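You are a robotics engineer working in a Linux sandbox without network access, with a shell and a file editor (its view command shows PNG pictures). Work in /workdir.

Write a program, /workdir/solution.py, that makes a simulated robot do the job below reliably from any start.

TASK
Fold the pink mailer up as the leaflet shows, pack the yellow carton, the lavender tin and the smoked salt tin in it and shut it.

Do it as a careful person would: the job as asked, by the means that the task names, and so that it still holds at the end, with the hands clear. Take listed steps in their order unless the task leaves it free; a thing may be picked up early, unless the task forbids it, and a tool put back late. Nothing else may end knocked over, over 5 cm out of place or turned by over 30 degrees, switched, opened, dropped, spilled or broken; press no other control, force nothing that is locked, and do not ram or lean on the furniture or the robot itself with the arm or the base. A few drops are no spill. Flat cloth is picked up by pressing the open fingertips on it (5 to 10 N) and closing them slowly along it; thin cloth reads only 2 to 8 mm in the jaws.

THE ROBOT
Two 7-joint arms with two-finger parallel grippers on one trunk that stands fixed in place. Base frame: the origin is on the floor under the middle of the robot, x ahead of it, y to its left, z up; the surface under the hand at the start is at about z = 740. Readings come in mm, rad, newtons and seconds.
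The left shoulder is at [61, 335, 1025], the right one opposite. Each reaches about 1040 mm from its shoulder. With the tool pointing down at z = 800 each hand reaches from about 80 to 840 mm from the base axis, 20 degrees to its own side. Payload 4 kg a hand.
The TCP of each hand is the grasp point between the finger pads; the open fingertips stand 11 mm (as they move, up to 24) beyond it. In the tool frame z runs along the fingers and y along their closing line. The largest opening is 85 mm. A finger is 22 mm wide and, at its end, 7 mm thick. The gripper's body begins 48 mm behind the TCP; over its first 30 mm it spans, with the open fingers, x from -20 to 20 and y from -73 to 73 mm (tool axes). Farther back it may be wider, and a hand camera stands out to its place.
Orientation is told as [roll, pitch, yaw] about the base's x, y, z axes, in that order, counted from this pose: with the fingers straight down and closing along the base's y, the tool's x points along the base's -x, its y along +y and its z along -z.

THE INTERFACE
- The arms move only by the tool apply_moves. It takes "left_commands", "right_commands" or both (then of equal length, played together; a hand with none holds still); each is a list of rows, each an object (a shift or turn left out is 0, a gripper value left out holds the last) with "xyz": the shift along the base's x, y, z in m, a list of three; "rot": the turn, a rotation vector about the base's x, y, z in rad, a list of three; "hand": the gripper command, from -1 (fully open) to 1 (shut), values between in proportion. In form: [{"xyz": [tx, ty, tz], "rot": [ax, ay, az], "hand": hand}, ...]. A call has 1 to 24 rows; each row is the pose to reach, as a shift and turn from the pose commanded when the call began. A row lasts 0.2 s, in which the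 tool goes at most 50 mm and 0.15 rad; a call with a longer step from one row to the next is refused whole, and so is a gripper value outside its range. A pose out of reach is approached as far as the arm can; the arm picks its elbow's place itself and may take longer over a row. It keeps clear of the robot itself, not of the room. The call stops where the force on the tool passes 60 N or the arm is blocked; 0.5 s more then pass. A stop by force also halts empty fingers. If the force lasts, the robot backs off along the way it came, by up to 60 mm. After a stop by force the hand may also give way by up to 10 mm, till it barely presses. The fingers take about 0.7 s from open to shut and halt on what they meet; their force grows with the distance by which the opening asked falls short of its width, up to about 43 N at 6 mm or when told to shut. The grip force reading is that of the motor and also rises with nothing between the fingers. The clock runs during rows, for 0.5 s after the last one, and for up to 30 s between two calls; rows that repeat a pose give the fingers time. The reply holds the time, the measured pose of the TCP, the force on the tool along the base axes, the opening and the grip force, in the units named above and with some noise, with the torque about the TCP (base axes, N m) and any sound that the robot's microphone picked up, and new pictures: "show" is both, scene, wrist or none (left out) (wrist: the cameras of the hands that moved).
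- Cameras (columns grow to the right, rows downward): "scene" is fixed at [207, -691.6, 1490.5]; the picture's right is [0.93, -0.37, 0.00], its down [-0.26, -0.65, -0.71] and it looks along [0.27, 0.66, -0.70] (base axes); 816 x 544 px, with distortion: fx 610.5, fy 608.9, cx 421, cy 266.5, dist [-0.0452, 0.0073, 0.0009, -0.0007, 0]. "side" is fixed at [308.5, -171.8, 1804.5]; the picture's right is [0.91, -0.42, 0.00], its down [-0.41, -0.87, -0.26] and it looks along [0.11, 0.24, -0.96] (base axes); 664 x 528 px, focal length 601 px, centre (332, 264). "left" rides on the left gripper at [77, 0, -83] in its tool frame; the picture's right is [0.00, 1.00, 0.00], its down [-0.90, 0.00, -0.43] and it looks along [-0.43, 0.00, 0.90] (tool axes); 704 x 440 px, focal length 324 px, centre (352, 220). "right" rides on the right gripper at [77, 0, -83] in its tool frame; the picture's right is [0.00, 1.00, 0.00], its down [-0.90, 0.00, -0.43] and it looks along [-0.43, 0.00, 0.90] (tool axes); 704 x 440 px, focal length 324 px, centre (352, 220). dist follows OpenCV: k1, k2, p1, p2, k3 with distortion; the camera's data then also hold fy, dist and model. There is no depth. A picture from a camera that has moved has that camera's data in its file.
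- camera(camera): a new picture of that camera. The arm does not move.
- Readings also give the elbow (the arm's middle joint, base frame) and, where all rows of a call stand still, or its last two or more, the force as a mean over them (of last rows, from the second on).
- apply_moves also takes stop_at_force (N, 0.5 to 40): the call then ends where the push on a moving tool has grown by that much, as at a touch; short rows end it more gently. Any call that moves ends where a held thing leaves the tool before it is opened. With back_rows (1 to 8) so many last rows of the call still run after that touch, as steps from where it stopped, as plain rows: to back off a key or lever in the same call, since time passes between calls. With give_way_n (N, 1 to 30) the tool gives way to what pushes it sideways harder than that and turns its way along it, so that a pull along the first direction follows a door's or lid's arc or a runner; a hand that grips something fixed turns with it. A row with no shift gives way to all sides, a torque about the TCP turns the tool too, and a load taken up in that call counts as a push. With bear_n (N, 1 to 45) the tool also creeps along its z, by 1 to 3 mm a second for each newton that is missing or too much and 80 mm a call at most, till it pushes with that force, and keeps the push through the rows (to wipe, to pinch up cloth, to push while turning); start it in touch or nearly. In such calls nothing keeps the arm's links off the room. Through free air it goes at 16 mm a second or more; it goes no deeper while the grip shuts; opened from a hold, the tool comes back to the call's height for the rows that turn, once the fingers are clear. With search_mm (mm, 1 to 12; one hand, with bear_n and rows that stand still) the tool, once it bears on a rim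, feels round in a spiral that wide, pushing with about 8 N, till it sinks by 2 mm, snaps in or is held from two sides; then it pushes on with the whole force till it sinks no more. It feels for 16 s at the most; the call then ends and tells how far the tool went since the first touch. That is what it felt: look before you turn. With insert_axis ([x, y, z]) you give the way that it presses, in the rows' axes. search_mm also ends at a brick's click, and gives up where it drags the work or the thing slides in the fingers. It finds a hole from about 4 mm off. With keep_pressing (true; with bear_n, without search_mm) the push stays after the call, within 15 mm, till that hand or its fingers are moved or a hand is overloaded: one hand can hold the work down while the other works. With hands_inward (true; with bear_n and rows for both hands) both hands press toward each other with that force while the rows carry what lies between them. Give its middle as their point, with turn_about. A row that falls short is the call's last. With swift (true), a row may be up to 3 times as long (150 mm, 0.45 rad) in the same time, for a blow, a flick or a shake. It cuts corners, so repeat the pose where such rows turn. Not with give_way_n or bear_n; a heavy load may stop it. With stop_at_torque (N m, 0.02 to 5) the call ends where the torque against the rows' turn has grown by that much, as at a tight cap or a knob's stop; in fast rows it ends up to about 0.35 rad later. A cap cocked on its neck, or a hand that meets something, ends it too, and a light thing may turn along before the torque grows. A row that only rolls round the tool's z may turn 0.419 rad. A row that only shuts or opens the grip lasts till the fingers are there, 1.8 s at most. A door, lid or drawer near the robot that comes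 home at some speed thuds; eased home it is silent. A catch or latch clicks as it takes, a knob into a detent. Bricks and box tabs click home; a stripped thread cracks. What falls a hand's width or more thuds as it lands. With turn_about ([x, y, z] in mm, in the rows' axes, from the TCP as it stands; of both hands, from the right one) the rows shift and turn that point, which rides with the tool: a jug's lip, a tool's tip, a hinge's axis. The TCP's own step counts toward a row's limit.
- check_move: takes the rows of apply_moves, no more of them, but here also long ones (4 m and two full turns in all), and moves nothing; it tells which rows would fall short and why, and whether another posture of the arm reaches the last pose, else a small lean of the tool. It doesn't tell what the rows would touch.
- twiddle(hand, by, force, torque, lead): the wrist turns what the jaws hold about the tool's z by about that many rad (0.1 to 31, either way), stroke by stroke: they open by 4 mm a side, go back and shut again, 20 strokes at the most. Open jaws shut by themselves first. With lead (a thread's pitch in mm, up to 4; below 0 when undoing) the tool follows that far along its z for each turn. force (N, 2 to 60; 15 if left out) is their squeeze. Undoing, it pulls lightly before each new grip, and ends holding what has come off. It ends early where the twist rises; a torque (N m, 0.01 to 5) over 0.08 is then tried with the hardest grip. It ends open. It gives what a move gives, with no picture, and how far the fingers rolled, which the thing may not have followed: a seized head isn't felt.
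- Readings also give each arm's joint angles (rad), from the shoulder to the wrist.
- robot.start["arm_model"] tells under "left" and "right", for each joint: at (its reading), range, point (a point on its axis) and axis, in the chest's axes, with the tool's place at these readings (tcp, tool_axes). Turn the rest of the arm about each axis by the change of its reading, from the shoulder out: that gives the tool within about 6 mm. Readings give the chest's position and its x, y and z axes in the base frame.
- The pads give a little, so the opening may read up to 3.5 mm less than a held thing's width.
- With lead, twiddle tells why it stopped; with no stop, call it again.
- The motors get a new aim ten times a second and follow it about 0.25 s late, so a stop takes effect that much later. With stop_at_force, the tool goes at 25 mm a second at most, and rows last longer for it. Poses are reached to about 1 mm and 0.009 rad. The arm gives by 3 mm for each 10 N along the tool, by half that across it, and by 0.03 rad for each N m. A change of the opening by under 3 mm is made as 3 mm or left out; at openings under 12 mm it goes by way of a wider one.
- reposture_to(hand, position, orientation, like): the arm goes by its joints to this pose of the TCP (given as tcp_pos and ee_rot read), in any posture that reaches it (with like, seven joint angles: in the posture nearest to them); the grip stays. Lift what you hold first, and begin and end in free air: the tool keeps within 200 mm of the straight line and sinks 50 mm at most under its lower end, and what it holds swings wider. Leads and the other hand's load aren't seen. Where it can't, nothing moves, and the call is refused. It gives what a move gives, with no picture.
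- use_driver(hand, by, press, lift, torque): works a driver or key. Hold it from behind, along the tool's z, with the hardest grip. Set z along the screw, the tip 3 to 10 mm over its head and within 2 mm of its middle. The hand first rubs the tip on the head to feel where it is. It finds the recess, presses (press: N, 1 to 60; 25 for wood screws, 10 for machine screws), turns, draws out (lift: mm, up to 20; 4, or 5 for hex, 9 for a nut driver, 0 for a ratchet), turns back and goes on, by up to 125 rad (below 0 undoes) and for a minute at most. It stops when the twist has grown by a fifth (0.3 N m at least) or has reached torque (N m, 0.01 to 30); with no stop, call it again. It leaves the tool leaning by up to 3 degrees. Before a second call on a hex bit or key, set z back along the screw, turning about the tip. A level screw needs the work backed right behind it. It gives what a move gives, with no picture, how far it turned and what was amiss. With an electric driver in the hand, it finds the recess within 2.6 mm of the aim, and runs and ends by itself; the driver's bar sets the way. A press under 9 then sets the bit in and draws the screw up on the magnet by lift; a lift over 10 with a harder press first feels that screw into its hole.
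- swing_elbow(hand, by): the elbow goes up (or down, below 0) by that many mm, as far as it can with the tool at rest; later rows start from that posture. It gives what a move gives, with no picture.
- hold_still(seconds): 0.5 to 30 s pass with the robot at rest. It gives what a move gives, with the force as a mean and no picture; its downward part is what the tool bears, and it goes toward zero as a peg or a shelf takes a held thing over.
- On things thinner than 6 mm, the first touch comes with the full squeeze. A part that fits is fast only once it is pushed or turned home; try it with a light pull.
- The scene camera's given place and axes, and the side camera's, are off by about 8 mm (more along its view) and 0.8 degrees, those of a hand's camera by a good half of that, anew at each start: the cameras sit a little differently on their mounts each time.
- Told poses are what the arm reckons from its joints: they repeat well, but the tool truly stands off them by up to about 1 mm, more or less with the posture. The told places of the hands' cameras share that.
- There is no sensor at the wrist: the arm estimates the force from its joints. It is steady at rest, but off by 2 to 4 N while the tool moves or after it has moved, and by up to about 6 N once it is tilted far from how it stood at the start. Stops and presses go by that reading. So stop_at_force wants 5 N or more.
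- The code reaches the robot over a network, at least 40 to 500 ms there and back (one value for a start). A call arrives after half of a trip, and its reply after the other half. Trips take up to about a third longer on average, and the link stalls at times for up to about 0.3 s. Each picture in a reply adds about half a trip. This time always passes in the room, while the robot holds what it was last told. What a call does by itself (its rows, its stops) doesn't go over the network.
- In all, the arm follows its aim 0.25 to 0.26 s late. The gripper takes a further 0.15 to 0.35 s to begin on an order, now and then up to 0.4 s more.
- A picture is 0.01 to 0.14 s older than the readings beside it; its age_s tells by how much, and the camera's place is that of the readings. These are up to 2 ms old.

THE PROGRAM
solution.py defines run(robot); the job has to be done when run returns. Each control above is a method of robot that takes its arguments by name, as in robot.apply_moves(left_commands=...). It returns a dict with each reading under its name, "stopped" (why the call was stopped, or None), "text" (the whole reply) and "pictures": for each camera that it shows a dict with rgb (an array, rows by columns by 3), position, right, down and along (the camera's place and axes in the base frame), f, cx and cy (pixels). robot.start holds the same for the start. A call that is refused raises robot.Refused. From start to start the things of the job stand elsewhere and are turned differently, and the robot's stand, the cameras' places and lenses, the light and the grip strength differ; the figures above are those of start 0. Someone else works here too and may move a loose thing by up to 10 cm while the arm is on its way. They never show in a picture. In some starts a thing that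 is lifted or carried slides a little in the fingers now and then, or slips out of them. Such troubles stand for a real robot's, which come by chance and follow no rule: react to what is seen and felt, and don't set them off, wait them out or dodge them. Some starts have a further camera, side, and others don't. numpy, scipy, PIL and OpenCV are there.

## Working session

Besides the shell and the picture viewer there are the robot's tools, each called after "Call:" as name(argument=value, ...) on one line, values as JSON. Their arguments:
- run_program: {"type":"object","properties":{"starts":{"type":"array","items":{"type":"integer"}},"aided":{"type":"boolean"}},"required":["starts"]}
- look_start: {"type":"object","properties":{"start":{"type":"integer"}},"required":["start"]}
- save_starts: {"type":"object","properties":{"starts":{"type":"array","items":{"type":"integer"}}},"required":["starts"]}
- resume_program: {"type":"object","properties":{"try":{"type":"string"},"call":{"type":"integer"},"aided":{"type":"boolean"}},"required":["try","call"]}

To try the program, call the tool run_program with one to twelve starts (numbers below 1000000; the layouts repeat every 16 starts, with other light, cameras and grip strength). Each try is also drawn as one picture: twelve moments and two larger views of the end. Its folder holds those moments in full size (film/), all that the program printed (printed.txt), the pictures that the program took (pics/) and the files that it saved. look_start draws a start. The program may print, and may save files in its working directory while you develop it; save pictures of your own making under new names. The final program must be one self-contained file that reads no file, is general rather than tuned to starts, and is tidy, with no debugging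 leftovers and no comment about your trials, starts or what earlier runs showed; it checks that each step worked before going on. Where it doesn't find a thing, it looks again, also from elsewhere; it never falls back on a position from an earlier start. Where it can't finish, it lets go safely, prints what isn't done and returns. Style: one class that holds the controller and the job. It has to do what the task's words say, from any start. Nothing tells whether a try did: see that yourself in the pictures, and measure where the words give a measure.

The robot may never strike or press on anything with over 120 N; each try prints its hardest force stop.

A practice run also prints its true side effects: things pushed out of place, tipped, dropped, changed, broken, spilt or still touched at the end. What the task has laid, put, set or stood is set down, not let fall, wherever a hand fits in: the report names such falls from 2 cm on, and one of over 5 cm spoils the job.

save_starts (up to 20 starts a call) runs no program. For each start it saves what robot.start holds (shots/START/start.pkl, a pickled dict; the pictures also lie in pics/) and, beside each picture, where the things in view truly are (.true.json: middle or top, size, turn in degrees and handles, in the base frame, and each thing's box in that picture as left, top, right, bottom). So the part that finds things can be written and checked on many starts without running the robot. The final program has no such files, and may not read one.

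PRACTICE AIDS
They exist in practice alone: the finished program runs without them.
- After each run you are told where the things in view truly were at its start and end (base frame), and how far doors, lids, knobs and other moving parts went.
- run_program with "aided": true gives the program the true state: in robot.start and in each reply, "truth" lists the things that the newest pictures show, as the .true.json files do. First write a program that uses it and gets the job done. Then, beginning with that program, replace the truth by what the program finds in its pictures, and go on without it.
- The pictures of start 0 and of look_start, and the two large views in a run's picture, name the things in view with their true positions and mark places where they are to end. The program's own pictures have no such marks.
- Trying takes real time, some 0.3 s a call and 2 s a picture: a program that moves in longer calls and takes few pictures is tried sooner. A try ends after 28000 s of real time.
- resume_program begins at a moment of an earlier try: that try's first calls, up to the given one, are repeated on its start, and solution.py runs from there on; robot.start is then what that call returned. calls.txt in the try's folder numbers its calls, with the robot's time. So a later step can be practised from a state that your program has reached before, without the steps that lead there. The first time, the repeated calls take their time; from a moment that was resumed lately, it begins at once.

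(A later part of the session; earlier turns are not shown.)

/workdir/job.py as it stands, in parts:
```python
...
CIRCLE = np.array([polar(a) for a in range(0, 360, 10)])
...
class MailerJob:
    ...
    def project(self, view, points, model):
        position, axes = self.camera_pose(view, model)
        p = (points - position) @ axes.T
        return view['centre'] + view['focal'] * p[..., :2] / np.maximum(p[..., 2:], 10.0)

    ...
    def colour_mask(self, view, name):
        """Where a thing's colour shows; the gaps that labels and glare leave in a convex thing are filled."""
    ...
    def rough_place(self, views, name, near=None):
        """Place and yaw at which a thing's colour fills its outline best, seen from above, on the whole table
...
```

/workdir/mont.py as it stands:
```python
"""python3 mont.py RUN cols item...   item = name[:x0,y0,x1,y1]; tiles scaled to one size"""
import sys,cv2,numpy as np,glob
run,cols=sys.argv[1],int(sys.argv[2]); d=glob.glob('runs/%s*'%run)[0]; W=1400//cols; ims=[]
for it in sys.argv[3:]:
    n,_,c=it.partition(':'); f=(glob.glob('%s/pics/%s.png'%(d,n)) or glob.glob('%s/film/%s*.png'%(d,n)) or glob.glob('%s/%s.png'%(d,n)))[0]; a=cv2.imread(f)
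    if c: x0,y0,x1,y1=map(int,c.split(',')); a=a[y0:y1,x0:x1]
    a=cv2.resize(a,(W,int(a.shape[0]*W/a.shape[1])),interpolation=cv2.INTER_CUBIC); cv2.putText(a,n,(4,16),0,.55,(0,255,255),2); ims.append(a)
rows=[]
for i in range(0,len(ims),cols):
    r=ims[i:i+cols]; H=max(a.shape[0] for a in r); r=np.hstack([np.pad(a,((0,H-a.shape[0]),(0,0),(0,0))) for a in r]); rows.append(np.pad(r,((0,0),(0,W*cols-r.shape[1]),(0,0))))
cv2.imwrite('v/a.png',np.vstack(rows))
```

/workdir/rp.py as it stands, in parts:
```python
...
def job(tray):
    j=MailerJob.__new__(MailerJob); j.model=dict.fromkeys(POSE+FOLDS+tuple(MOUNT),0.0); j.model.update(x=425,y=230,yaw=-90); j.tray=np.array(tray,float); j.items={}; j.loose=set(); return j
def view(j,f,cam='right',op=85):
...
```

View /workdir/runs/089_start215/film.png

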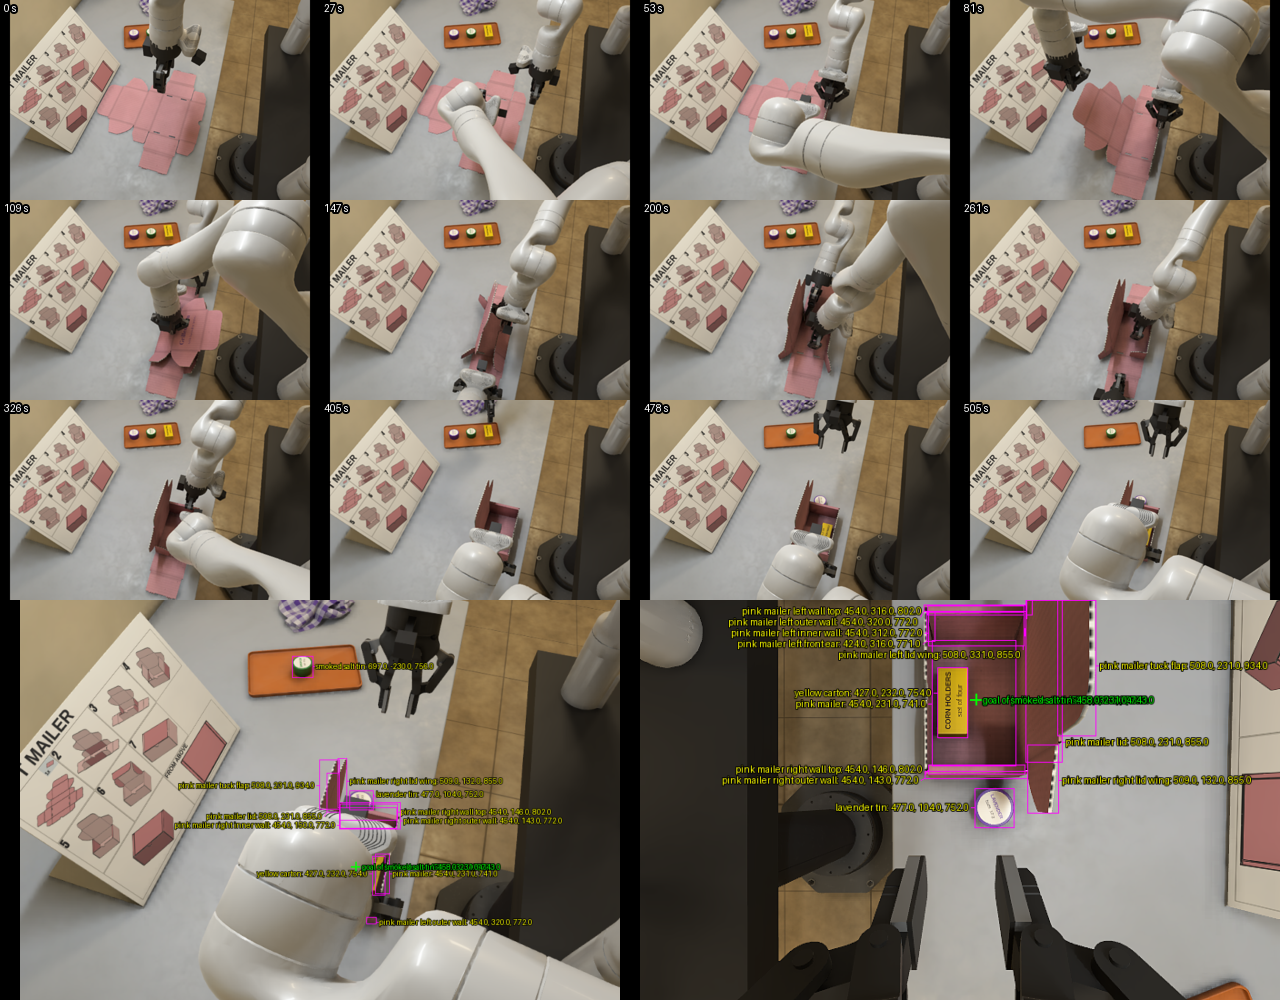

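```bash
cd /workdir && python3 mont.py 089_start215 3 226_left 232_left 233_right 234_right 237_left 238_right 239_scene 240_side 243_right 248_right 247_left 253_right; sed -n 178,200p runs/089_start215/calls.txt; ls *.py; cat mk.sh
```

```text
178 443.1 s apply_moves
179 443.5 s camera
180 445.3 s apply_moves
181 445.7 s camera
182 447.2 s apply_moves
183 449.0 s apply_moves
184 451.4 s apply_moves
185 452.9 s apply_moves
186 457.6 s apply_moves
187 458.0 s camera
188 460.4 s apply_moves
189 463.2 s apply_moves
190 466.5 s apply_moves
191 470.7 s apply_moves
192 472.4 s apply_moves
193 472.9 s camera
194 473.5 s camera
195 474.2 s camera
196 476.3 s apply_moves
197 476.7 s camera
198 477.4 s camera
199 478.0 s camera
200 478.7 s camera
dev.py
drop.py
dry.py
ds.py
e.py
ev.py
exp.py
fs.py
geo.py
job.py
lk.py
mont.py
p0.py
p1.py
p2.py
p3.py
p4.py
rim.py
rp.py
solution.py
t1.py
t2.py
t3.py
t4.py
t5.py
t6.py
t7.py
t8.py
t9.py
viz.py
vt.py
wl.py
#!/bin/bash
# mk.sh        -> job.py and solution.py (final form)
# mk.sh dev [STOP_AFTER] -> solution.py with logging, state saving and resume
cd /workdir
cat p0.py p1.py p2.py p3.py p4.py > job.py
if [ "$1" = dev ]; then ( cat job.py; echo "STOP_AFTER = '$2'"; cat dev.py ) > solution.py; else cp job.py solution.py; fi
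python3 -c "import ast;ast.parse(open('solution.py').read())"
```

View /workdir/v/a.png

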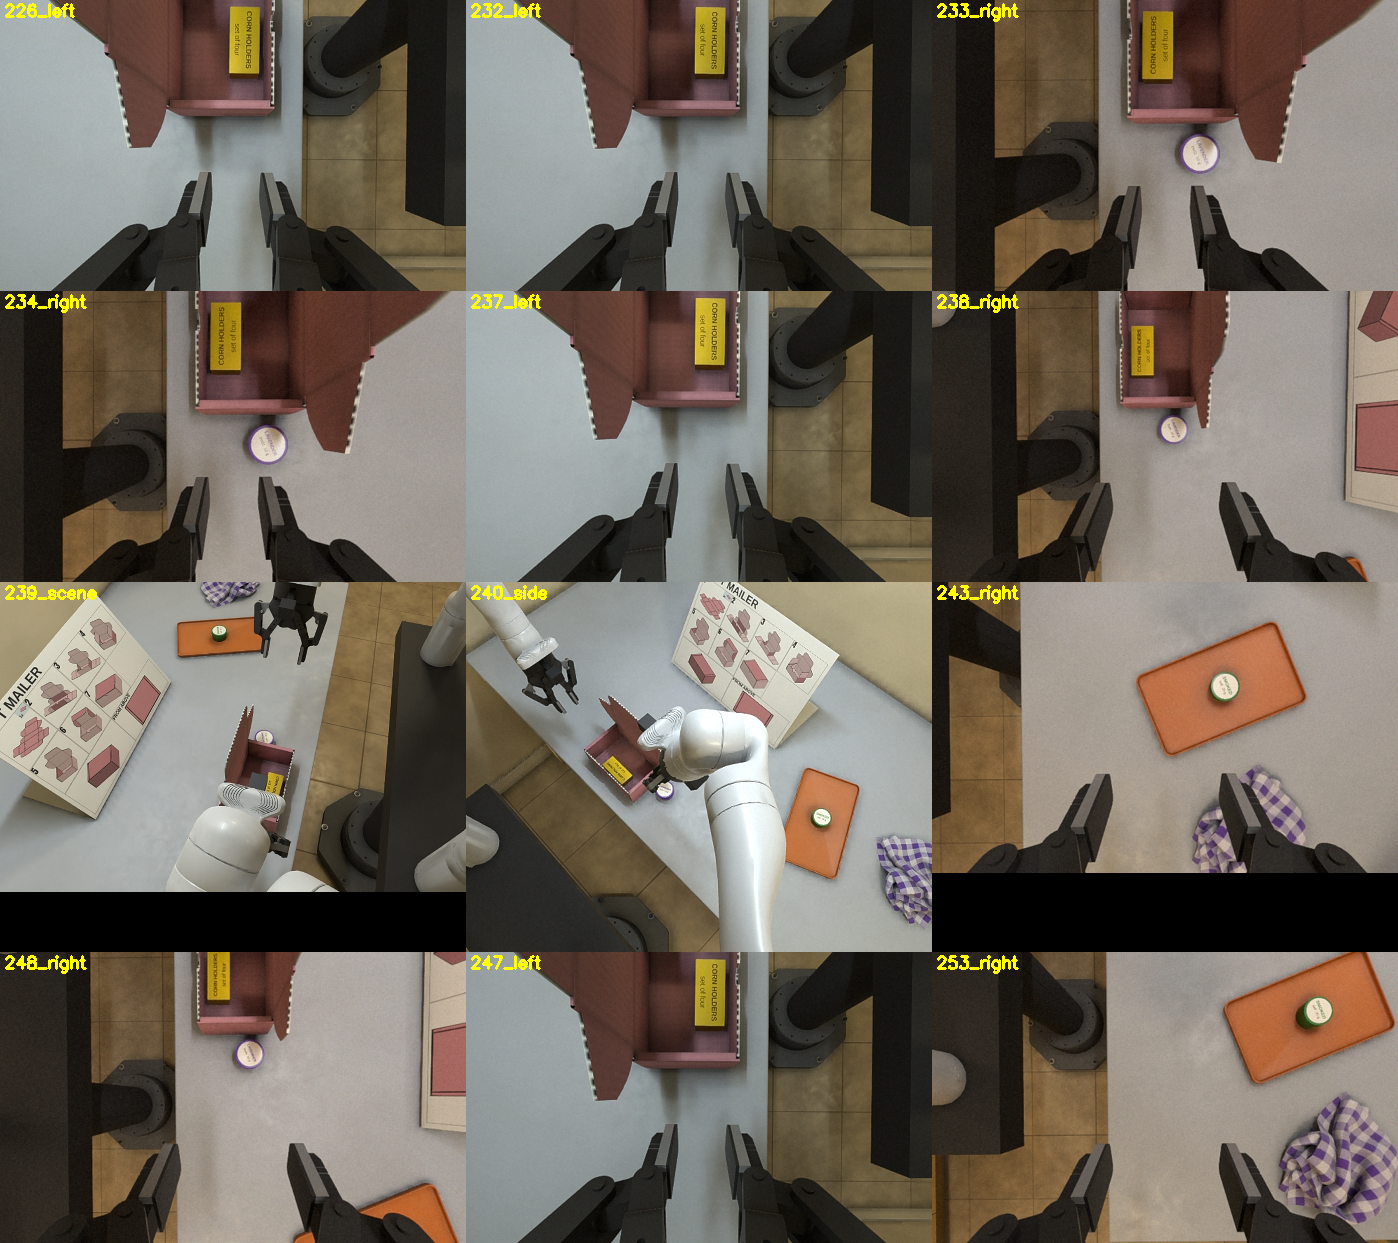

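```bash
cd /workdir && for f in dev.py rp.py lk.py vt.py rim.py drop.py; do echo "=== $f"; cat $f; done; cat runs/089_start215/pics/234_right.json
```

```text
=== dev.py
import glob, pickle, time
np.set_printoptions(precision=1, suppress=True, linewidth=200)
NAMES = {'front': 'front wall', 'back': 'back wall', 'lid': 'lid', 'tuck': 'tuck flap', **{'%s %s' % (s, a): '%s %s' % (s, b) for s in SIDES for a, b in (('front ear', 'front ear'), ('back ear', 'back ear'), ('outer', 'outer wall'), ('top', 'wall top'), ('inner', 'inner wall'), ('wing', 'lid wing'))}}
def short(k): return k if ' ' not in k else ''.join(w[0] for w in k.split())
class Stop(Exception): pass
class Dev(MailerJob):
    def __init__(s, robot):
        s.T = {}; s.n = 0; s.skip = None; s.looks = []; s.out = open('log.txt', 'a') if not getattr(robot, 'dry', 0) is True else None
        super().__init__(robot); s.note(robot.start)
        if robot.start['clock'] > 1:
            for f in sorted(glob.glob('/workdir/runs/*/state_*.pkl'))[::-1]:
                if abs(float(f.split('_')[-1][:-4]) - robot.start['clock']) > 2.5: continue
                d = pickle.load(open(f, 'rb'))
                if all(np.linalg.norm(np.array(d['reply'][h + '_tcp_pos']) - robot.start[h + '_tcp_pos']) < 1.5 for h in SIDES):
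                    d.pop('reply'); s.__dict__.update(d); s.saved = set(s.loose), dict(s.model); print('resumed', f, s.skip); break
            else: raise Stop('no state')
    def say(s, *a):
        if s.out: print('[%d %.0fs]' % (s.n, s.reply['clock']), *a, file=s.out, flush=True)
    def note(s, r):
        tr = r.get('truth') or []
        if isinstance(tr, dict): tr = tr.get('things', tr)
        for t in tr: s.T[t['name']] = t
    def take(s, r):
        super().take(r); s.n += 1; s.note(r)
        if r.get('stopped'): s.say('STOP', r['stopped'][:110])
        for l in r['text'].splitlines():
            if l.startswith('heard') or 'out of reach' in l: s.say(l[:130])
    def tip(s, h):
        p, R = s.tool_pose(h); p = p + R[:, 2] * tip_length(min(s.gap(h), 85)); return np.array([*s.to_mailer(p), p[2] - TABLE])
    def go(s, step=45.0, hold=0, feel=None, **ways):
        try: super().go(step, hold, feel, **ways)
        finally: s.say('  go', *['%s %s F%s o%.1f' % (h[0].upper(), s.tip(h), turn(EZ, -s.model['yaw']) @ s.reply[h + '_contact_force'], s.gap(h)) for h in SIDES])
        if getattr(s, 'watch', None):
            h = s.watch; s.T = {k: v for k, v in s.T.items() if k == 'pink mailer'}
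            s.take(s.robot.camera(camera='scene')); t = s.true()
            s.say('    WALL clicks', s.clicks, *['%s=%.0f' % (short(k), t[k]) for k in t if k.startswith(h) and 'wing' not in k or k in ('front', 'back')], 'pose err', np.array([t[k] - s.model[k] for k in POSE]))
    def roll_flap(s, hand):
        s.watch = hand; super().roll_flap(hand)
    def lock_side(s, hand):
        super().lock_side(hand); s.watch = None
    def true(s):
        if 'pink mailer' not in s.T: return {}
        m = s.T['pink mailer']; out = dict(x=m['centre'][0], y=m['centre'][1], yaw=m['yaw'])
        out.update({k: s.T['pink mailer ' + n]['now'] for k, n in NAMES.items() if 'pink mailer ' + n in s.T}); return out
    def state(s, m):
        t = s.true(); f = lambda k: '%s=%.0f' % (short(k), m[k]) + ('(%.0f)' % t[k] if k in t and abs(t[k] - m[k]) > (1.5 if k in POSE else 3) else '')
        return ' '.join(f(k) for k in POSE + FOLDS if k in POSE or abs(m[k]) > 0.5 or abs(t.get(k, 0)) > 3)
    def fit_mailer(s, views, model, folds):
        t0 = time.process_time(); m, sup = super().fit_mailer(views, model, folds)
        s.say('LOOK', ''.join(v['name'][0] for v in views), 'sup %.2f cpu %.1f' % (sup, time.process_time() - t0), s.state(m)); s.sup = sup
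        s.looks.append(dict(n=s.n, cams=[v['name'] for v in views], model=dict(model), folds=folds, loose=set(s.loose), fit=dict(m), sup=sup, true=s.true(), reply={k: v for k, v in s.reply.items() if k not in ('pictures', 'text', 'truth')}))
        pickle.dump(s.looks, open('looks.pkl', 'wb')); return m, sup
    def spot_item(s, name, hand='right'):
        ok = super().spot_item(name, hand); t = s.T.get(name)
        s.say('SPOT', name, ok, s.items[name], t and (t['centre'], t['yaw'], t['tilt']))
        s.looks.append(dict(n=s.n, cams=[hand], model=dict(s.model), item=name, place=s.items[name], tray=s.tray, true=t, reply={k: v for k, v in s.reply.items() if k not in ('pictures', 'text', 'truth')}))
        pickle.dump(s.looks, open('looks.pkl', 'wb')); return ok
    def survey(s):
        if s.skip: return
        super().survey(); s.say('survey', s.state(s.model), s.items, s.span)
    def attempt(s, what, action, done, folds=None):
        if s.skip and s.skip != what: return
        if s.skip: s.loose, s.model = s.saved
        s.skip = what; s.say('=====', what); n0 = s.n; count = [0]
        if s.out: pickle.dump({k: ({a: b for a, b in v.items() if a != 'pictures'} if k == 'reply' else v) for k, v in s.__dict__.items() if k not in ('robot', 'out', 'looks')}, open('state_%.1f.pkl' % s.reply['clock'], 'wb'))
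        s.skip = None; before = s.model.copy()
        def counted(): count[0] += 1; action()
        try: super().attempt(what, counted, done, folds)
        finally:
            t = s.true(); keys = [k for k in FOLDS if abs(s.model[k] - before[k]) > 8 or abs(t.get(k, s.model[k]) - s.model[k]) > 8]
            line = ['%d-%d %.0fs %s x%d sup %.2f' % (n0, s.n, s.reply['clock'], what.split(' the ')[-1], count[0], getattr(s, 'sup', 0)), *['%s=%.0f' % (short(k), s.model[k]) + ('(%.0f)' % t[k] if k in t else '') for k in keys]]
            s.say('DONE', *line)
            if count[0] > 1 or getattr(s, 'sup', 0) < 0.75: print(*line)
        if STOP_AFTER and STOP_AFTER in what: raise Stop()
def run(robot):
    try: Dev(robot).run()
    except Stop as e: print('stop', e)
=== rp.py
"""offline replay of item looks from an unlogged run: view(run, n, cam)"""
import numpy as np,cv2,json,viz
ns={}; exec(open('job.py').read(),ns); globals().update(ns)
np.set_printoptions(precision=1,suppress=True,linewidth=200)
def job(tray):
    j=MailerJob.__new__(MailerJob); j.model=dict.fromkeys(POSE+FOLDS+tuple(MOUNT),0.0); j.model.update(x=425,y=230,yaw=-90); j.tray=np.array(tray,float); j.items={}; j.loose=set(); return j
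def view(j,f,cam='right',op=85):
    p=viz.loadpic(f)
    C=np.array([p['right'],p['down'],p['along']]).T; T=np.array([[0,1,0],[-.9026,0,-.4305],[-.4305,0,.9026]]).T
    A=C@np.linalg.inv(T); tcp=np.array(p['position'])-A@[77,0,-83]
    u,_,vt=np.linalg.svd(A); A=u@vt
    o=OTHER[cam]
    j.reply={cam+'_tcp_pos':tcp,cam+'_ee_rot':Rotation.from_matrix(A@TOOL_DOWN).as_euler('xyz'),cam+'_opening':op,cam+'_elbow':[200,-400*SIDES[cam],1400],
      o+'_tcp_pos':[400,-600*SIDES[o],1200],o+'_ee_rot':[0,0,0],o+'_opening':30,o+'_elbow':[200,-400*SIDES[o],1400]}
    v=j.make_view(cam,p); v['rgb']=p['rgb']; v['tcp']=tcp; return v
=== lk.py
"""offline replay of logged looks: L=looks(run); j,views=load(run,entry)"""
import numpy as np,cv2,glob,pickle,viz,os,time
ns={}; exec(open('job.py').read(),ns); globals().update(ns)
np.set_printoptions(precision=1,suppress=True,linewidth=200)
def looks(run): return pickle.load(open('runs/%s/looks.pkl'%run,'rb'))
def load(run,e):
    j=MailerJob.__new__(MailerJob); j.model=dict(e['model']); j.reply=e['reply']; j.loose=set(e.get('loose',())); j.tray=e.get('tray'); j.locked=e.get('locked',set()); vs=[]
    fs=sorted([f for f in glob.glob('runs/%s/pics/*.png'%run) if not os.path.basename(f).startswith('000')],key=lambda f:int(os.path.basename(f).split('_')[0]))
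    ts=[int(l.split()[0]) for l in open('runs/%s/calls.txt'%run) if 'camera' in l][-len(fs):]
    for c in e['cams']:
        f=[f for f,t in zip(fs,ts) if f.endswith(c+'.png') and t<=e['n']][::-1]
        p=viz.loadpic(f[0][:-4]); v=j.make_view(c,p); v['rgb']=p['rgb']; vs.append(v)
    return j,vs
def draw(j,v,model,r=3):
    im=v['rgb'][...,::-1].copy(); im[v['hidden']]=im[v['hidden']]//2+np.uint8([60,0,0]); im=cv2.resize(im,None,fx=2,fy=2,interpolation=cv2.INTER_CUBIC)
    rows,px,n,st,sh=j.find_edges(v,model,r)
    for p,q,a,b in zip(px,n,st,sh):
        m=(p-b*q+.25)*2; cv2.circle(im,(int(round(m[0])),int(round(m[1]))),2,(0,255,0) if a>.25 and abs(b)<1.5 else (0,255,255) if a>.25 else (255,0,0),-1)
    return im
def save(ims,cols=2,name='v/a.png',W=1408):
    w=W//cols; h=int(w*ims[0].shape[0]/ims[0].shape[1]); ims=[cv2.resize(i,(w,h),interpolation=cv2.INTER_AREA) for i in ims]
    ims+=[ims[0]*0]*(-len(ims)%cols); cv2.imwrite(name,np.vstack([np.hstack(ims[i:i+cols]) for i in range(0,len(ims),cols)]))
=== vt.py
import numpy as np,cv2,glob,pickle,json,time,viz,os
ns={}; exec(open('p0.py').read()+open('p1.py').read(),ns); globals().update(ns)
np.set_printoptions(precision=2,suppress=True,linewidth=200)
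class V(MailerJob):
    def __init__(s):
        s.model={k:0.0 for k in POSE+FOLDS}; s.model.update({k:0.0 for k in MOUNT}); s.reply={}; s.poses={}
    def tool_pose(s,h):
        if h in s.poses: return s.poses[h]
        return np.array(s.reply[h+'_tcp_pos'],float), Rotation.from_euler('xyz',s.reply[h+'_ee_rot']).as_matrix()@TOOL_DOWN
    def ground(s,p): return 744.0
    def load(s,run,n,cams):
        h=pickle.load(open(glob.glob('runs/%s*/hist.pkl'%run)[0],'rb')); d=glob.glob('runs/%s*'%run)[0]
        pics={c:viz.loadpic('%s/pics/%03d_%s'%(d,n,c)) for c in cams}
        c0=[c for c in cams if c in SIDES][0]
        e=min(h.values(),key=lambda v:np.linalg.norm(v['cmd'][c0][0]+v['cmd'][c0][1]@[77,0,-83]-pics[c0]['position'])+0.3*abs(v['n']-n))
        for k in SIDES:
            s.poses[k]=e['cmd'][k]; s.reply[k+'_opening']=e['open'][k]; s.reply[k+'_elbow']=[200,-500*SIDES[k],1300]
        s.T=e['T']; vs=[s.make_view(c,p) for c,p in pics.items()]
        for v,p in zip(vs,pics.values()): v['rgb']=p['rgb']
        return vs
    def draw(s,v,model,r=3):
        im=v['rgb'][...,::-1].copy(); im[v['hidden']]=im[v['hidden']]//2+np.uint8([60,0,0]); im=cv2.resize(im,None,fx=2,fy=2,interpolation=cv2.INTER_CUBIC)
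        rows,px,n,st,sh=s.find_edges(v,model,r)
        for p,q,a,b in zip(px,n,st,sh):
            m=(p-b*q+.25)*2; cv2.circle(im,(int(round(m[0])),int(round(m[1]))),2,(0,255,0) if a>.25 and abs(b)<1.5 else (0,255,255) if a>.25 else (255,0,0),-1)
        return im
def save(ims,cols=2,name='v/a.png',W=1408):
    w=W//cols; ims=[cv2.resize(i,(w,int(w*440/704)),interpolation=cv2.INTER_AREA) for i in ims]
    ims+=[ims[0]*0]*(-len(ims)%cols); cv2.imwrite(name,np.vstack([np.hstack(ims[i:i+cols]) for i in range(0,len(ims),cols)]))
NAMES={'front':'front wall','back':'back wall','lid':'lid','tuck':'tuck flap',**{'%s %s'%(s,a):'%s %s'%(s,b) for s in SIDES for a,b in (('front ear','front ear'),('back ear','back ear'),('outer','outer wall'),('top','wall top'),('inner','inner wall'),('wing','lid wing'))}}
def true_model(T):
    m=T['pink mailer']; out=dict(x=m['centre'][0],y=m['centre'][1],yaw=m['yaw'])
    for k,n in NAMES.items():
        if 'pink mailer '+n in T: out[k]=T['pink mailer '+n]['now']
    return out
=== rim.py

import os
class Rim(Dev):
    staged = ()
    def show(s, what, name):
        s.take(s.robot.camera(camera='right')); t = s.T[name]
        print(what, name.split()[0], np.array(t['centre']), 'tilt', t['tilt'])
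    def tin_stance(s, views, name):
        p, f = super().tin_stance(views, name); t = s.T[name]
        print('  stance', p, np.round(np.degrees(np.arctan2(f[1], f[0]))) if not f[2] else f, 'true', np.array(t['centre']), t['tilt']); return p, f
    def pick(s, name):
        height = super().pick(name)
        if 'carton' in name or name in s.staged: return height
        s.staged += (name,)
        rng = np.random.default_rng(int(os.getcwd().split('start')[-1]) * 7 + len(s.staged))
        home = s.items[name][:2]
        for _ in range(200):
            p = s.at((rng.uniform(150, 300), rng.uniform(-35, 40), 0), TOOL_DOWN)[0][:2]
            if s.tray_gap(p) > 45: break
        else: p = s.at((170, -30, 0), TOOL_DOWN)[0][:2]
        op = s.aim['right'][2]; z0 = s.ground(p) - TABLE
        s.go(right=s.round_lid(s.in_base((*p, 75), lean((0, 1), 21, (0, 1)), op)), step=35)
        a = turn(EX, 90) @ lean((0, 1), 21, (0, 1))
        s.go(right=s.in_base((*p, 75), a, op)); s.go(right=s.in_base((*p, z0 + 25), a, op), step=8, hold=2)
        load, s.load = s.load, None
        s.go(right=s.in_base((*p, z0 + 25), a, 70), hold=4); s.go(right=s.in_base((*p, 110), a, 70), step=20)
        # label faces -y; turn it about the vertical
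        d = rng.uniform(-180, 180); steps = 2 if abs(d) > 90 else 1
        if s.gap('right') > 0:
            h = 0.0
            cam = 180.0
            for k in range(steps):
                dd = d / steps
                c0 = min((h + 180 * n for n in range(-3, 4)), key=lambda c: abs(c + dd / 2 - 110))
                s.go(right=s.in_base((*p, 100), upright(polar(c0)), 55)); s.go(right=s.in_base((*p, z0 + 16), upright(polar(c0)), 55), step=20)
                s.go(right=s.in_base((*p, z0 + 16), upright(polar(c0)), 18), hold=4)
                s.go(right=[s.in_base((*p, z0 + 22), upright(polar(c0)), 18), s.in_base((*p, z0 + 22), upright(polar(c0 + dd)), 18)])
                s.go(right=s.in_base((*p, z0 + 16.5), upright(polar(c0 + dd)), 18), step=3, hold=2)
                s.go(right=s.in_base((*p, z0 + 16.5), upright(polar(c0 + dd)), 55), hold=4); s.go(right=s.in_base((*p, 100), upright(polar(c0 + dd)), 55), step=20)
                h += dd
        s.go(right=s.in_base((*p, 100), lean((0, -1), 21, (0, -1)), op), hold=2)
        s.show('STOOD label %.0f at X,Y %s' % (wrap(-90 + d), s.to_mailer(p)), name)
        s.load = load; raise RuntimeError('dropped')
def run(robot):
    try: Rim(robot).run()
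    except Stop as e: print('stop', e)
=== drop.py
import os
DROPS = {64: (1, 1.0), 65: (2, 1.0), 66: (0, 1.0), 67: (2, 0.45), 68: (0, 0.45), 69: (1, 0.4), 70: (2, 0.7), 71: (0, 0.7)}
class Drop(Dev):
    dropped = False
    def go(s, step=45.0, hold=0, feel=None, **ways):
        k, f = DROPS[int(os.getcwd().split('start')[-1])]; w = ways.get('right')
        if not s.dropped and s.load and s.load[0] == ITEMS[k] and step == 35 and len(w) == 2 and s.in_mailer(w[1][0]):
            s.dropped = True; p = w[0][0] + f * (w[1][0] - w[0][0]); a, o = w[0][1:]
            super().go(step=35, hold=1, right=[w[0], (p, a, o)]); load, s.load = s.load, None
            super().go(hold=4, right=(p, a, min(o + 20, 85))); super().go(hold=3, right=(p, a, o)); s.load = load
            s.take(s.robot.camera(camera='left')); t = s.T[ITEMS[k]]; print('dropped', ITEMS[k], s.to_mailer(t['centre']), t['centre'][2] - TABLE, t['yaw'], t['tilt'])
            raise RuntimeError('dropped')
        super().go(step, hold, feel, **ways)
def run(robot): Drop(robot).run()
{"position": [437.3, 106.1, 1018.9], "right": [1.0, 0.0033, -0.0059], "down": [0.0033, -1.0, 0.0051], "along": [-0.0058, -0.0051, -1.0], "f": 324.4, "cx": 352.0, "cy": 220.0, "age_s": 0.023}
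```

```bash
cd /workdir && cat > t10.py <<'E'
from rp import *
import glob
j=job((697,-230,22)); j.model.update(x=454,y=231,yaw=-90)
ims=[]
for n in ('234_right','238_right','248_right'):
    v=view(j,'runs/089_start215/pics/'+n,op=30 if n<'236' else 62)
    m=j.colour_mask(v,'lavender tin')
    c=j.project(v,np.array([477,104,765.]),j.model).round().astype(int)
    sl=np.s_[c[1]-45:c[1]+45,c[0]-45:c[0]+45]
    print(n,j.rough_place([v],'lavender tin',np.array([477,104.])))
    r=23.5*324/(v['position'][2]-765)
    for f in (0.8,0.88,0.92,0.96,1.0,1.05,1.15):
        p=np.int32((c+CIRCLE*r*f).round())
        print('  ',f,'red',np.percentile(v['red'][p[:,1],p[:,0]],[10,50,90]).round(2).tolist(),'blue',np.percentile(v['blue'][p[:,1],p[:,0]],[10,50,90]).round(2).tolist())
    g=lambda a:cv2.cvtColor(np.uint8(np.clip(a,0,1)*255),cv2.COLOR_GRAY2BGR)
    ims.append(np.hstack([cv2.resize(a,None,fx=3.5,fy=3.5,interpolation=cv2.INTER_NEAREST) for a in (v['rgb'][sl][...,::-1],g(v['red'][sl]*2),g(v['blue'][sl]*2),g(m[sl]*1.0))]))
cv2.imwrite('v/a.png',np.vstack(ims))
E
python3 t10.py; cat ds.py | head -60; cat ev.py | head -60
```

```text
234_right None
   0.8 red [0.0, 0.03, 0.17] blue [-0.06, 0.01, 0.25]
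   0.88 red [-0.01, 0.02, 0.15] blue [-0.05, 0.01, 0.23]
   0.92 red [-0.01, 0.02, 0.14] blue [-0.05, 0.01, 0.2]
   0.96 red [-0.01, 0.02, 0.16] blue [-0.05, 0.02, 0.28]
   1.0 red [-0.01, 0.02, 0.14] blue [-0.05, 0.02, 0.18]
   1.05 red [-0.0, 0.02, 0.15] blue [-0.05, 0.02, 0.17]
   1.15 red [-0.01, 0.02, 0.26] blue [-0.05, 0.01, 0.23]
238_right None
   0.8 red [0.02, 0.05, 0.14] blue [-0.07, -0.0, 0.24]
   0.88 red [0.0, 0.04, 0.11] blue [-0.07, 0.01, 0.21]
   0.92 red [-0.0, 0.04, 0.11] blue [-0.07, 0.0, 0.2]
   0.96 red [-0.01, 0.03, 0.12] blue [-0.07, 0.02, 0.2]
   1.0 red [-0.01, 0.03, 0.12] blue [-0.06, 0.03, 0.2]
   1.05 red [-0.02, 0.03, 0.18] blue [-0.07, 0.02, 0.18]
   1.15 red [-0.02, 0.03, 0.26] blue [-0.03, 0.02, 0.19]
248_right None
   0.8 red [0.02, 0.05, 0.13] blue [-0.08, -0.01, 0.2]
   0.88 red [-0.01, 0.04, 0.16] blue [-0.07, 0.03, 0.23]
   0.92 red [-0.01, 0.03, 0.19] blue [-0.07, 0.01, 0.22]
   0.96 red [-0.01, 0.03, 0.24] blue [-0.06, 0.02, 0.2]
   1.0 red [-0.01, 0.03, 0.29] blue [-0.06, 0.02, 0.23]
   1.05 red [-0.01, 0.04, 0.36] blue [-0.06, 0.02, 0.2]
   1.15 red [-0.01, 0.03, 0.37] blue [-0.05, 0.02, 0.19]
"""dataset of item looks from unaided runs -> ds.pkl"""
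import glob,os,pickle,sys
from rp import *
from multiprocessing import Pool
cv2.setNumThreads(1)
def one(d):
    fs=sorted(f[:-4] for f in glob.glob(d+'/pics/*.png')); j=job([0,0,0])
    sv=[f for f in fs if not os.path.basename(f).startswith('000') and f.endswith(('left','right'))][:6]
    vs=[view(j,f,f.split('_')[-1],30) for f in sv]
    if not j.find_blank(vs): return None
    m=j.match_silhouette(vs,j.model,dict(x=6,y=6,yaw=2))[0]
    m=j.match_edges(vs,m,{'x':30,'y':30,'yaw':10,**MOUNT},(20,16,12,9,6,4,3,3))
    j.model.update({k:m[k] for k in MOUNT}); j.model.update(x=425,y=230,yaw=-90)
    room=[j.make_view(c,viz.loadpic(d+'/pics/000_'+c)) for c in ('scene','side') if os.path.exists(d+'/pics/000_%s.png'%c)]
    j.tray=j.rough_place(room+vs,'tray'); items={n:j.rough_place(room+vs,n,j.tray) for n in ITEMS}
    out=[]
    for f in fs:
        if f.endswith('right') and int(os.path.basename(f).split('_')[0])>150:
            p=viz.loadpic(f); v=view(j,f)
            tip=v['tcp']
            if tip[2]<890 and j.tray_gap(tip[:2])<40: out.append((f,tip))
    return dict(d=d,model=j.model,tray=j.tray,items=items,pics=out)
if __name__=='__main__':
    ds=[d for r in sys.argv[1:] for d in sorted(glob.glob('runs/%s_*'%r))]
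    old=pickle.load(open('ds.pkl','rb')) if os.path.exists('ds.pkl') else []
    with Pool(2) as p: R=p.map(one,ds)
    pickle.dump(old+[r for r in R if r],open('ds.pkl','wb'))
    for r in R: print(r and (r['d'][5:],len(r['pics']),[n[0] for n in ITEMS if r['items'][n] is None]),end=' ')
from lk import *
import sys
rng=np.random.default_rng(0); noise=float(sys.argv[1]); bad=0; N=0; errs=[]
for run in sys.argv[2:]:
    for e in looks(run):
        if 'fit' not in e or not e['true']: continue
        j,vs=load(run,e); f=dict(e['folds']); m=dict(e['model'])
        if any('ear' in k and f[k][1]>50 for k in f): f.update(front=(70,105),back=(70,105))
        m['x']+=rng.normal()*noise; m['y']+=rng.normal()*noise; m['yaw']+=rng.normal()*noise/3; j.loose|=set(f)
        fit,sup=j.fit_mailer(vs,m,f); t=e['true']; N+=1; errs.append([fit[k]-t[k] for k in POSE])
        d={k:(round(fit[k]),round(t[k])) for k in t if (k in POSE or k in f) and abs(fit[k]-t[k])>(2.5 if k in POSE else 5)}
        if d or sup<.7: print(run,e['n'],''.join(c[0] for c in e['cams']),'%.2f'%sup,d)
print(N,np.mean(errs,0),np.std(errs,0))
```

View /workdir/v/a.png

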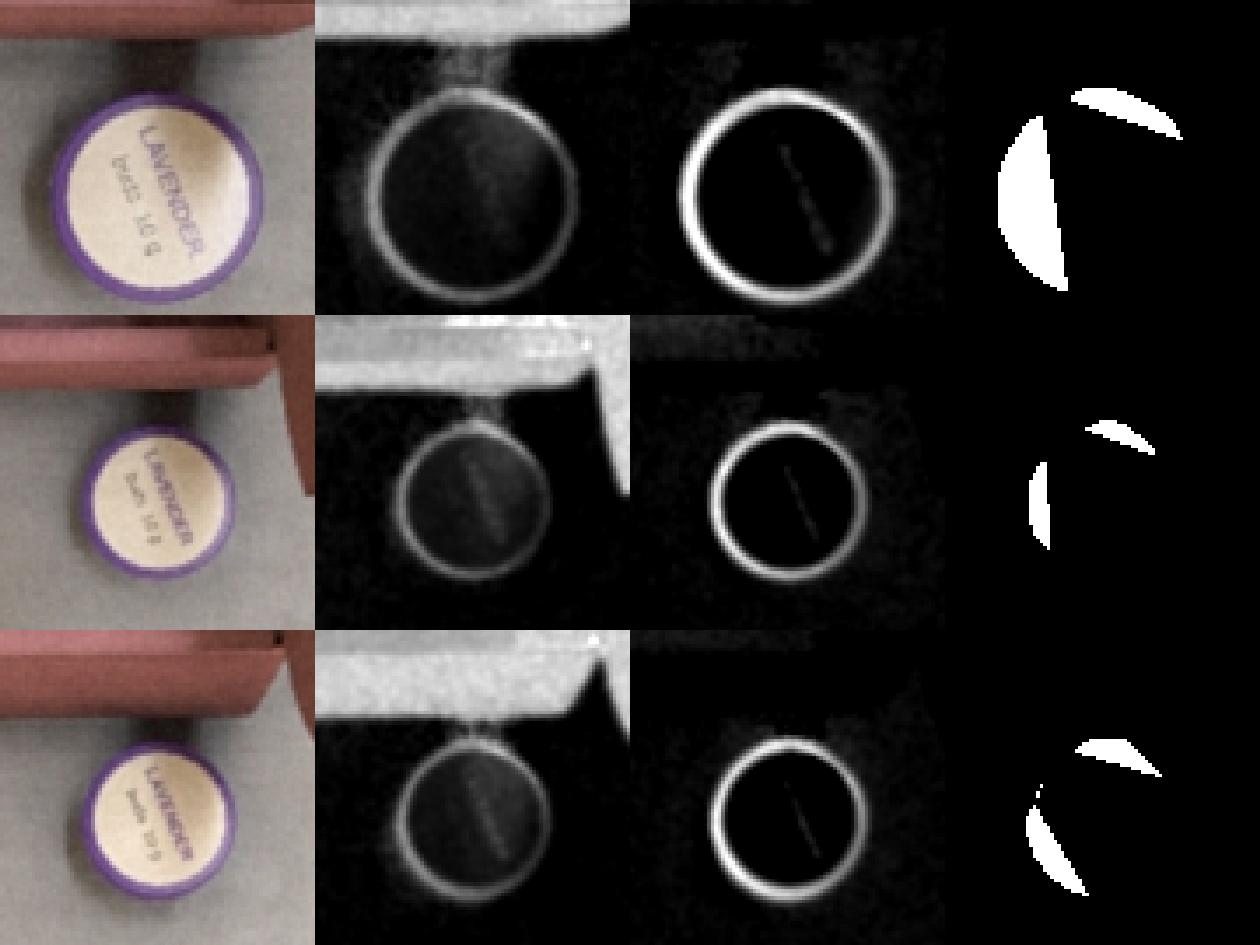

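```bash
cd /workdir && cat > t11.py <<'E'
from rp import *
import glob
j=job((697,-230,22)); j.model.update(x=454,y=231,yaw=-90)
for n in ('253_right','243_right'):
    v=view(j,'runs/089_start215/pics/'+n,op=62)
    m=(v['blue']>0.2)&~v['hidden']
    print(n,m.sum(),'red',np.percentile(v['red'][m],[5,25,50,75,95,99]).round(2).tolist(),'blue',np.percentile(v['blue'][m],[5,25,50,75,95]).round(2).tolist())
for n in ('234_right','238_right','217_right','219_right'):
    v=view(j,'runs/089_start215/pics/'+n,op=62)
    m=(v['blue']>0.2)&~v['hidden']
    print(n,m.sum(),'red',np.percentile(v['red'][m],[5,25,50,75,95,99]).round(2).tolist(),'blue',np.percentile(v['blue'][m],[5,25,50,75,95]).round(2).tolist())
E
python3 t11.py; ls runs/089_start210/pics | grep png | sed -n 50,80p | tr '\n' ' '; echo; ls runs/089_start209/pics | grep png | sed -n 18,34p | tr '\n' ' '; ls runs/089_start209/film; sed -n 68,100p runs/089_start209/calls.txt | tr '\n' ';'
```

```text
253_right 3793 red [0.09, 0.13, 0.18, 0.26, 0.32, 0.34] blue [0.21, 0.27, 0.39, 0.56, 0.66]
243_right 759 red [0.1, 0.16, 0.23, 0.28, 0.33, 0.34] blue [0.22, 0.28, 0.41, 0.55, 0.67]
234_right 725 red [0.09, 0.13, 0.19, 0.25, 0.33, 0.38] blue [0.22, 0.28, 0.34, 0.43, 0.52]
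238_right 364 red [0.07, 0.13, 0.17, 0.22, 0.3, 0.34] blue [0.21, 0.24, 0.31, 0.39, 0.45]
217_right 3040 red [0.13, 0.24, 0.37, 0.58, 0.67, 0.71] blue [0.22, 0.33, 0.46, 0.53, 0.6]
219_right 5134 red [0.26, 0.39, 0.59, 0.65, 0.74, 0.8] blue [0.24, 0.37, 0.45, 0.53, 0.59]
238_right.png 239_left.png 242_right.png 244_right.png 254_left.png 255_right.png 256_right.png 259_left.png 260_right.png 261_scene.png 262_side.png 264_left.png 265_right.png 266_scene.png 267_side.png 268_right.png 270_right.png 273_right.png 277_right.png 279_right.png 281_right.png 283_left.png 284_right.png 285_scene.png 286_side.png 288_right.png 290_right.png 296_left.png 304_left.png 305_right.png 306_right.png 
075_left.png 076_right.png 080_right.png 090_left.png 091_right.png 095_right.png 108_left.png 109_right.png 113_right.png 122_left.png 123_right.png 127_left.png 140_left.png 141_right.png 145_right.png 151_right.png 171_left.png 00_0s.png
01_28s.png
02_53s.png
03_77s.png
04_109s.png
05_141s.png
06_192s.png
07_244s.png
08_306s.png
09_381s.png
10_475s.png
11_569s.png
68 146.2 s apply_moves;69 148.0 s apply_moves;70 148.2 s camera;71 148.6 s camera;72 153.6 s apply_moves;73 155.8 s apply_moves;74 156.0 s camera;75 159.8 s apply_moves;76 165.4 s apply_moves;77 166.3 s apply_moves;78 168.5 s apply_moves;79 172.0 s apply_moves;80 177.7 s apply_moves;81 181.4 s apply_moves;82 185.0 s apply_moves;83 186.5 s apply_moves;84 186.6 s camera;85 186.9 s camera;86 191.8 s apply_moves;87 194.2 s apply_moves;88 194.4 s camera;89 198.1 s apply_moves;90 203.7 s apply_moves;91 205.0 s apply_moves;92 207.4 s apply_moves;93 208.7 s apply_moves;94 210.3 s apply_moves;95 214.1 s apply_moves;96 214.3 s camera;97 214.6 s camera;98 219.3 s apply_moves;99 221.6 s apply_moves;100 221.8 s camera;
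```

```bash
cd /workdir && ls runs | wc -l; ls -d runs/08[0-9]_* | sed 's/_start.*//' | uniq -c | tr '\n' ' '; grep -l "left the tool" runs/*/printed.txt | tr '\n' ' '; echo; for d in runs/087_start183; do grep -n -B8 -A3 STOP $d/log.txt | cut -c1-170 | head -30; done; grep -l dropped runs/*/printed.txt | head -20 | while read f; do echo $f; cut -c1-150 $f | head -7; done | head -70
```

```text
299
     12 runs/080       3 runs/081       1 runs/082       1 runs/083       2 runs/084      12 runs/085       4 runs/086       4 runs/087      12 runs/088      12 runs/089 runs/011_start15/printed.txt runs/019_start15/printed.txt runs/020_start15/printed.txt runs/023_start15/printed.txt runs/024_start15/printed.txt runs/025_start15/printed.txt runs/026_start15/printed.txt runs/027_start15/printed.txt runs/029_start15/printed.txt runs/034_start15/printed.txt runs/035_start15/printed.txt runs/036_start15/printed.txt runs/041_start15/printed.txt runs/042_start15/printed.txt runs/043_start15/printed.txt runs/045_start15/printed.txt runs/052_start54/printed.txt runs/077_start152/printed.txt runs/078_start167/printed.txt runs/085_start183/printed.txt runs/087_start183/printed.txt runs/087_start186/printed.txt runs/089_start210/printed.txt runs/089_start215/printed.txt 
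41-[46 91s]   go L [-10.3  19.8  40.7] F[1.  0.5 2.3] o0.0 R [181.6   1.5   8.3] F[ 7.5 -3.4 28.4] o68.4
42-[47 92s]   go L [-10.4  16.4  36.6] F[-1.2  5.3 10.4] o0.0 R [181.6   1.5   8.3] F[ 7.8 -3.5 29. ] o68.4
43-[48 93s]   go L [-10.4  13.3  32.3] F[-2.8  7.6 25.4] o0.0 R [181.6   1.4   8.3] F[ 7.6 -3.4 28.8] o68.4
44-[49 94s]   go L [-10.2  11.4  29.8] F[-2.9  5.5 32.3] o0.0 R [181.6   1.4   8.3] F[ 7.6 -3.2 28.6] o68.4
45-[50 95s]   go L [-10.4   9.8  26.7] F[-3.6  4.3 36. ] o0.0 R [181.6   1.3   8.3] F[ 7.6 -3.3 28.7] o68.4
46-[51 96s]   go L [-10.2   7.5  21.7] F[-2.1 -1.5 34.7] o0.0 R [181.6   1.3   8.3] F[ 7.6 -3.3 28.8] o68.4
47-[52 97s]   go L [-10.2   6.   17.5] F[-3.1 -7.4 39.2] o0.0 R [181.5   1.3   8.2] F[ 7.4 -3.2 28.3] o68.0
48-[54 113s]   go L [-199.4  135.   179.9] F[ 1.3  1.1 -1.4] o0.0 R [181.4   1.4   8.2] F[ 8.  -3.5 29.3] o68.4
49:[55 114s] STOP stopped in row 2 (right hand): the held thing left the tool; the commanded pose is now the measured one
50-[56 116s]   go L [-200.5  134.6  180.5] F[ 0.3  0.2 -3.3] o0.0 R [185.3   0.5  65. ] F[ 2.  -0.7 -1.6] o65.2
51-[56 116s]   go L [-200.5  134.6  180.5] F[ 0.3  0.2 -3.3] o0.0 R [185.3   0.5  65. ] F[ 2.  -0.7 -1.6] o65.2
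52-[57 118s]   go L [-150.2  -13.8  150. ] F[-0.2  1.  -3.2] o29.5 R [150.  -16.5 149.6] F[ 0.5  0.4 -1. ] o29.5
--
54-[59 118s] DONE 41-59 118s back wall x1 sup 0.88 front=45(45) back=102(101) lbe=-46(-45) rbe=-45(-45)
55-[59 118s] ===== setting the front wall
56-[60 122s]   go L [-182.2    0.4   30.8] F[ 2.1 -1.8 -2. ] o65.5 R [149.7 -17.8 149.8] F[ 0.5  0.7 -0.9] o29.5
57-[61 124s]   go L [-180.9    1.1    8. ] F[ 0.9 -2.3 31.2] o68.4 R [150.1 -18.3 150. ] F[ 0.6  0.9 -0.7] o29.5
58-[62 124s] LOOK r sup 0.89 cpu 0.0 x=458 y=231 yaw=-89 front=45 back=102 lbe=-46 rbe=-45
59-[63 129s]   go L [-181.     2.     8.1] F[-0.  -1.6 32.2] o68.4 R [ 25.5 -23.2  39.3] F[-0.  -2.1  0.4] o0.0
60-[64 130s]   go L [-181.1    2.     8. ] F[-1.3 -0.1 32. ] o68.4 R [23.8 -9.1 29.3] F[ 9.3 -8.6 28.2] o0.0
61-[66 145s]   go L [-181.    2.    8.] F[-1.1 -0.6 32.8] o68.4 R [ 24.9 -83.9  36.5] F[ 1.6 -0.1 -1.1] o0.0
62:[67 146s] STOP stopped in row 2 (left hand): the held thing left the tool; the commanded pose is now the measured one
63-[68 147s]   go L [-185.6    0.2   65.6] F[ 0.9 -1.2 -5.5] o65.2 R [ 40.4 -95.3 110.8] F[ 0.7 -0.5  0.2] o0.0
64-[68 147s]   go L [-185.6    0.2   65.6] F[ 0.9 -1.2 -5.5] o65.2 R [ 40.4 -95.3 110.8] F[ 0.7 -0.5  0.2] o0.0
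65-[69 149s]   go L [-149.8  -13.1  150. ] F[ 0.5  1.1 -1.4] o30.4 R [150.1 -17.6 151.3] F[ 0.1 -0.  -1.2] o30.1
--
67-[71 149s] DONE 59-71 149s front wall x1 sup 0.94 front=93(93) lfe=-31(-31) rfe=-31(-31)
68-[71 149s] ===== folding the right ears
69-[72 155s]   go L [-17.6   0.8  27.9] F[-0.8 -0.6 -0.4] o57.2 R [150.1 -33.4 151.1] F[ 0.4  0.8 -1.8] o30.1
70-[73 158s]   go L [-17.4   1.6   5.5] F[-3.4 -3.2 28.6] o57.2 R [150.3 -33.9 151.3] F[ 0.4  0.5 -1.8] o30.1
runs/053_start64/printed.txt
dropped lavender tin [-19.7  25.9] 15.0 168.0 0
packing the lavender tin: dropped
174-212 431s lavender tin x2 sup 0.94
The mailer is folded, packed and shut.
runs/053_start65/printed.txt
dropped smoked salt tin [21.9 17.8] 25.0 117.0 31
packing the smoked salt tin: dropped
packing the smoked salt tin: the smoked salt tin cannot be made out
packing the smoked salt tin: the smoked salt tin cannot be made out
packing the smoked salt tin: the smoked salt tin cannot be made out
201-396 687s smoked salt tin x4 sup 0.70
The mailer is folded, packed and shut.
runs/053_start66/printed.txt
raising the front wall: stopped in row 5 (left hand): the force on the tool passed its limit at 60 N (the readings are from after the stop); the comma
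raising the front wall: stopped in row 5 (right hand): the force on the tool passed its limit at 60 N (the readings are from after the stop); the comm
11-44 105s front wall x3 sup 0.85 front=64(65)
dropped yellow carton [ -0.  -24.9] 14.0 92.0 0
packing the yellow carton: dropped
packing the yellow carton: the yellow carton cannot be made out
packing the yellow carton: the yellow carton cannot be made out
runs/053_start67/printed.txt
dropped smoked salt tin [67.8 20. ] 26.0 176.0 88
packing the smoked salt tin: dropped
257-308 583s lid x3 sup 0.93 lid=90(91) tuck=87(88)
The mailer is folded, packed and shut.
runs/053_start68/printed.txt
dropped yellow carton [  5.4 -23.1] 14.0 89.0 180
packing the yellow carton: dropped
packing the yellow carton: the yellow carton cannot be made out
packing the yellow carton: the yellow carton cannot be made out
packing the yellow carton: the yellow carton cannot be made out
155-260 429s yellow carton x4 sup 0.93
Not done: packing it, shutting it (packing the yellow carton did not work).
runs/053_start69/printed.txt
dropped lavender tin [31.1 24. ] 15.0 -14.0 180
packing the lavender tin: dropped
The mailer is folded, packed and shut.
runs/053_start70/printed.txt
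dropped smoked salt tin [53.1 17.9] 15.0 -168.0 0
packing the smoked salt tin: dropped
Not done: packing it, shutting it (the smoked salt tin was not found).
runs/053_start71/printed.txt
dropped yellow carton [ 38.4 -26.8] 14.0 90.0 0
packing the yellow carton: dropped
The mailer is folded, packed and shut.
runs/086_start180/printed.txt
STOOD label 24 at X,Y [196.  -10.7] lavender [419.  18. 763.] tilt 86
packing the lavender tin: dropped
  stance [420.2  17.9] 30.0 true [419.  18. 763.] 86
  stance [397.2   4.9] 30.0 true [398.   5. 763.] 86
  stance [376.2  -7.1] 30.0 true [375.  -7. 763.] 86
packing the lavender tin: the lavender tin cannot be made out
  stance [353.2 -19.1] 30.0 true [353. -20. 763.] 86
runs/086_start183/printed.txt
STOOD label -18 at X,Y [260.8  38.5] lavender [492. -27. 763.] tilt 86
packing the lavender tin: dropped
  stance [493.1 -28.4] -30.0 true [492. -27. 763.] 86
  stance [471.1 -15.4] -45.0 true [470. -15. 763.] 86
  stance [453.1   6.6] 135.0 true [453.   4. 763.] 86
packing the lavender tin: the lavender tin cannot be made out
  stance [465.1  -8.4] 135.0 true [467.  -9. 763.] 86
runs/086_start186/printed.txt
STOOD label 122 at X,Y [249.1 -24.8] lavender [405. -18. 763.] tilt 86
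packing the lavender tin: dropped
  stance [403.9 -16.9] 120.0 true [405. -18. 763.] 86
  stance [415.9 -40.9] 120.0 true [417. -39. 763.] 86
  stance [427.9 -64.9] 120.0 true [430. -63. 763.] 86
packing the lavender tin: the lavender tin cannot be made out
  stance [442.9 -85.9] 120.0 true [443. -87. 763.] 86
```

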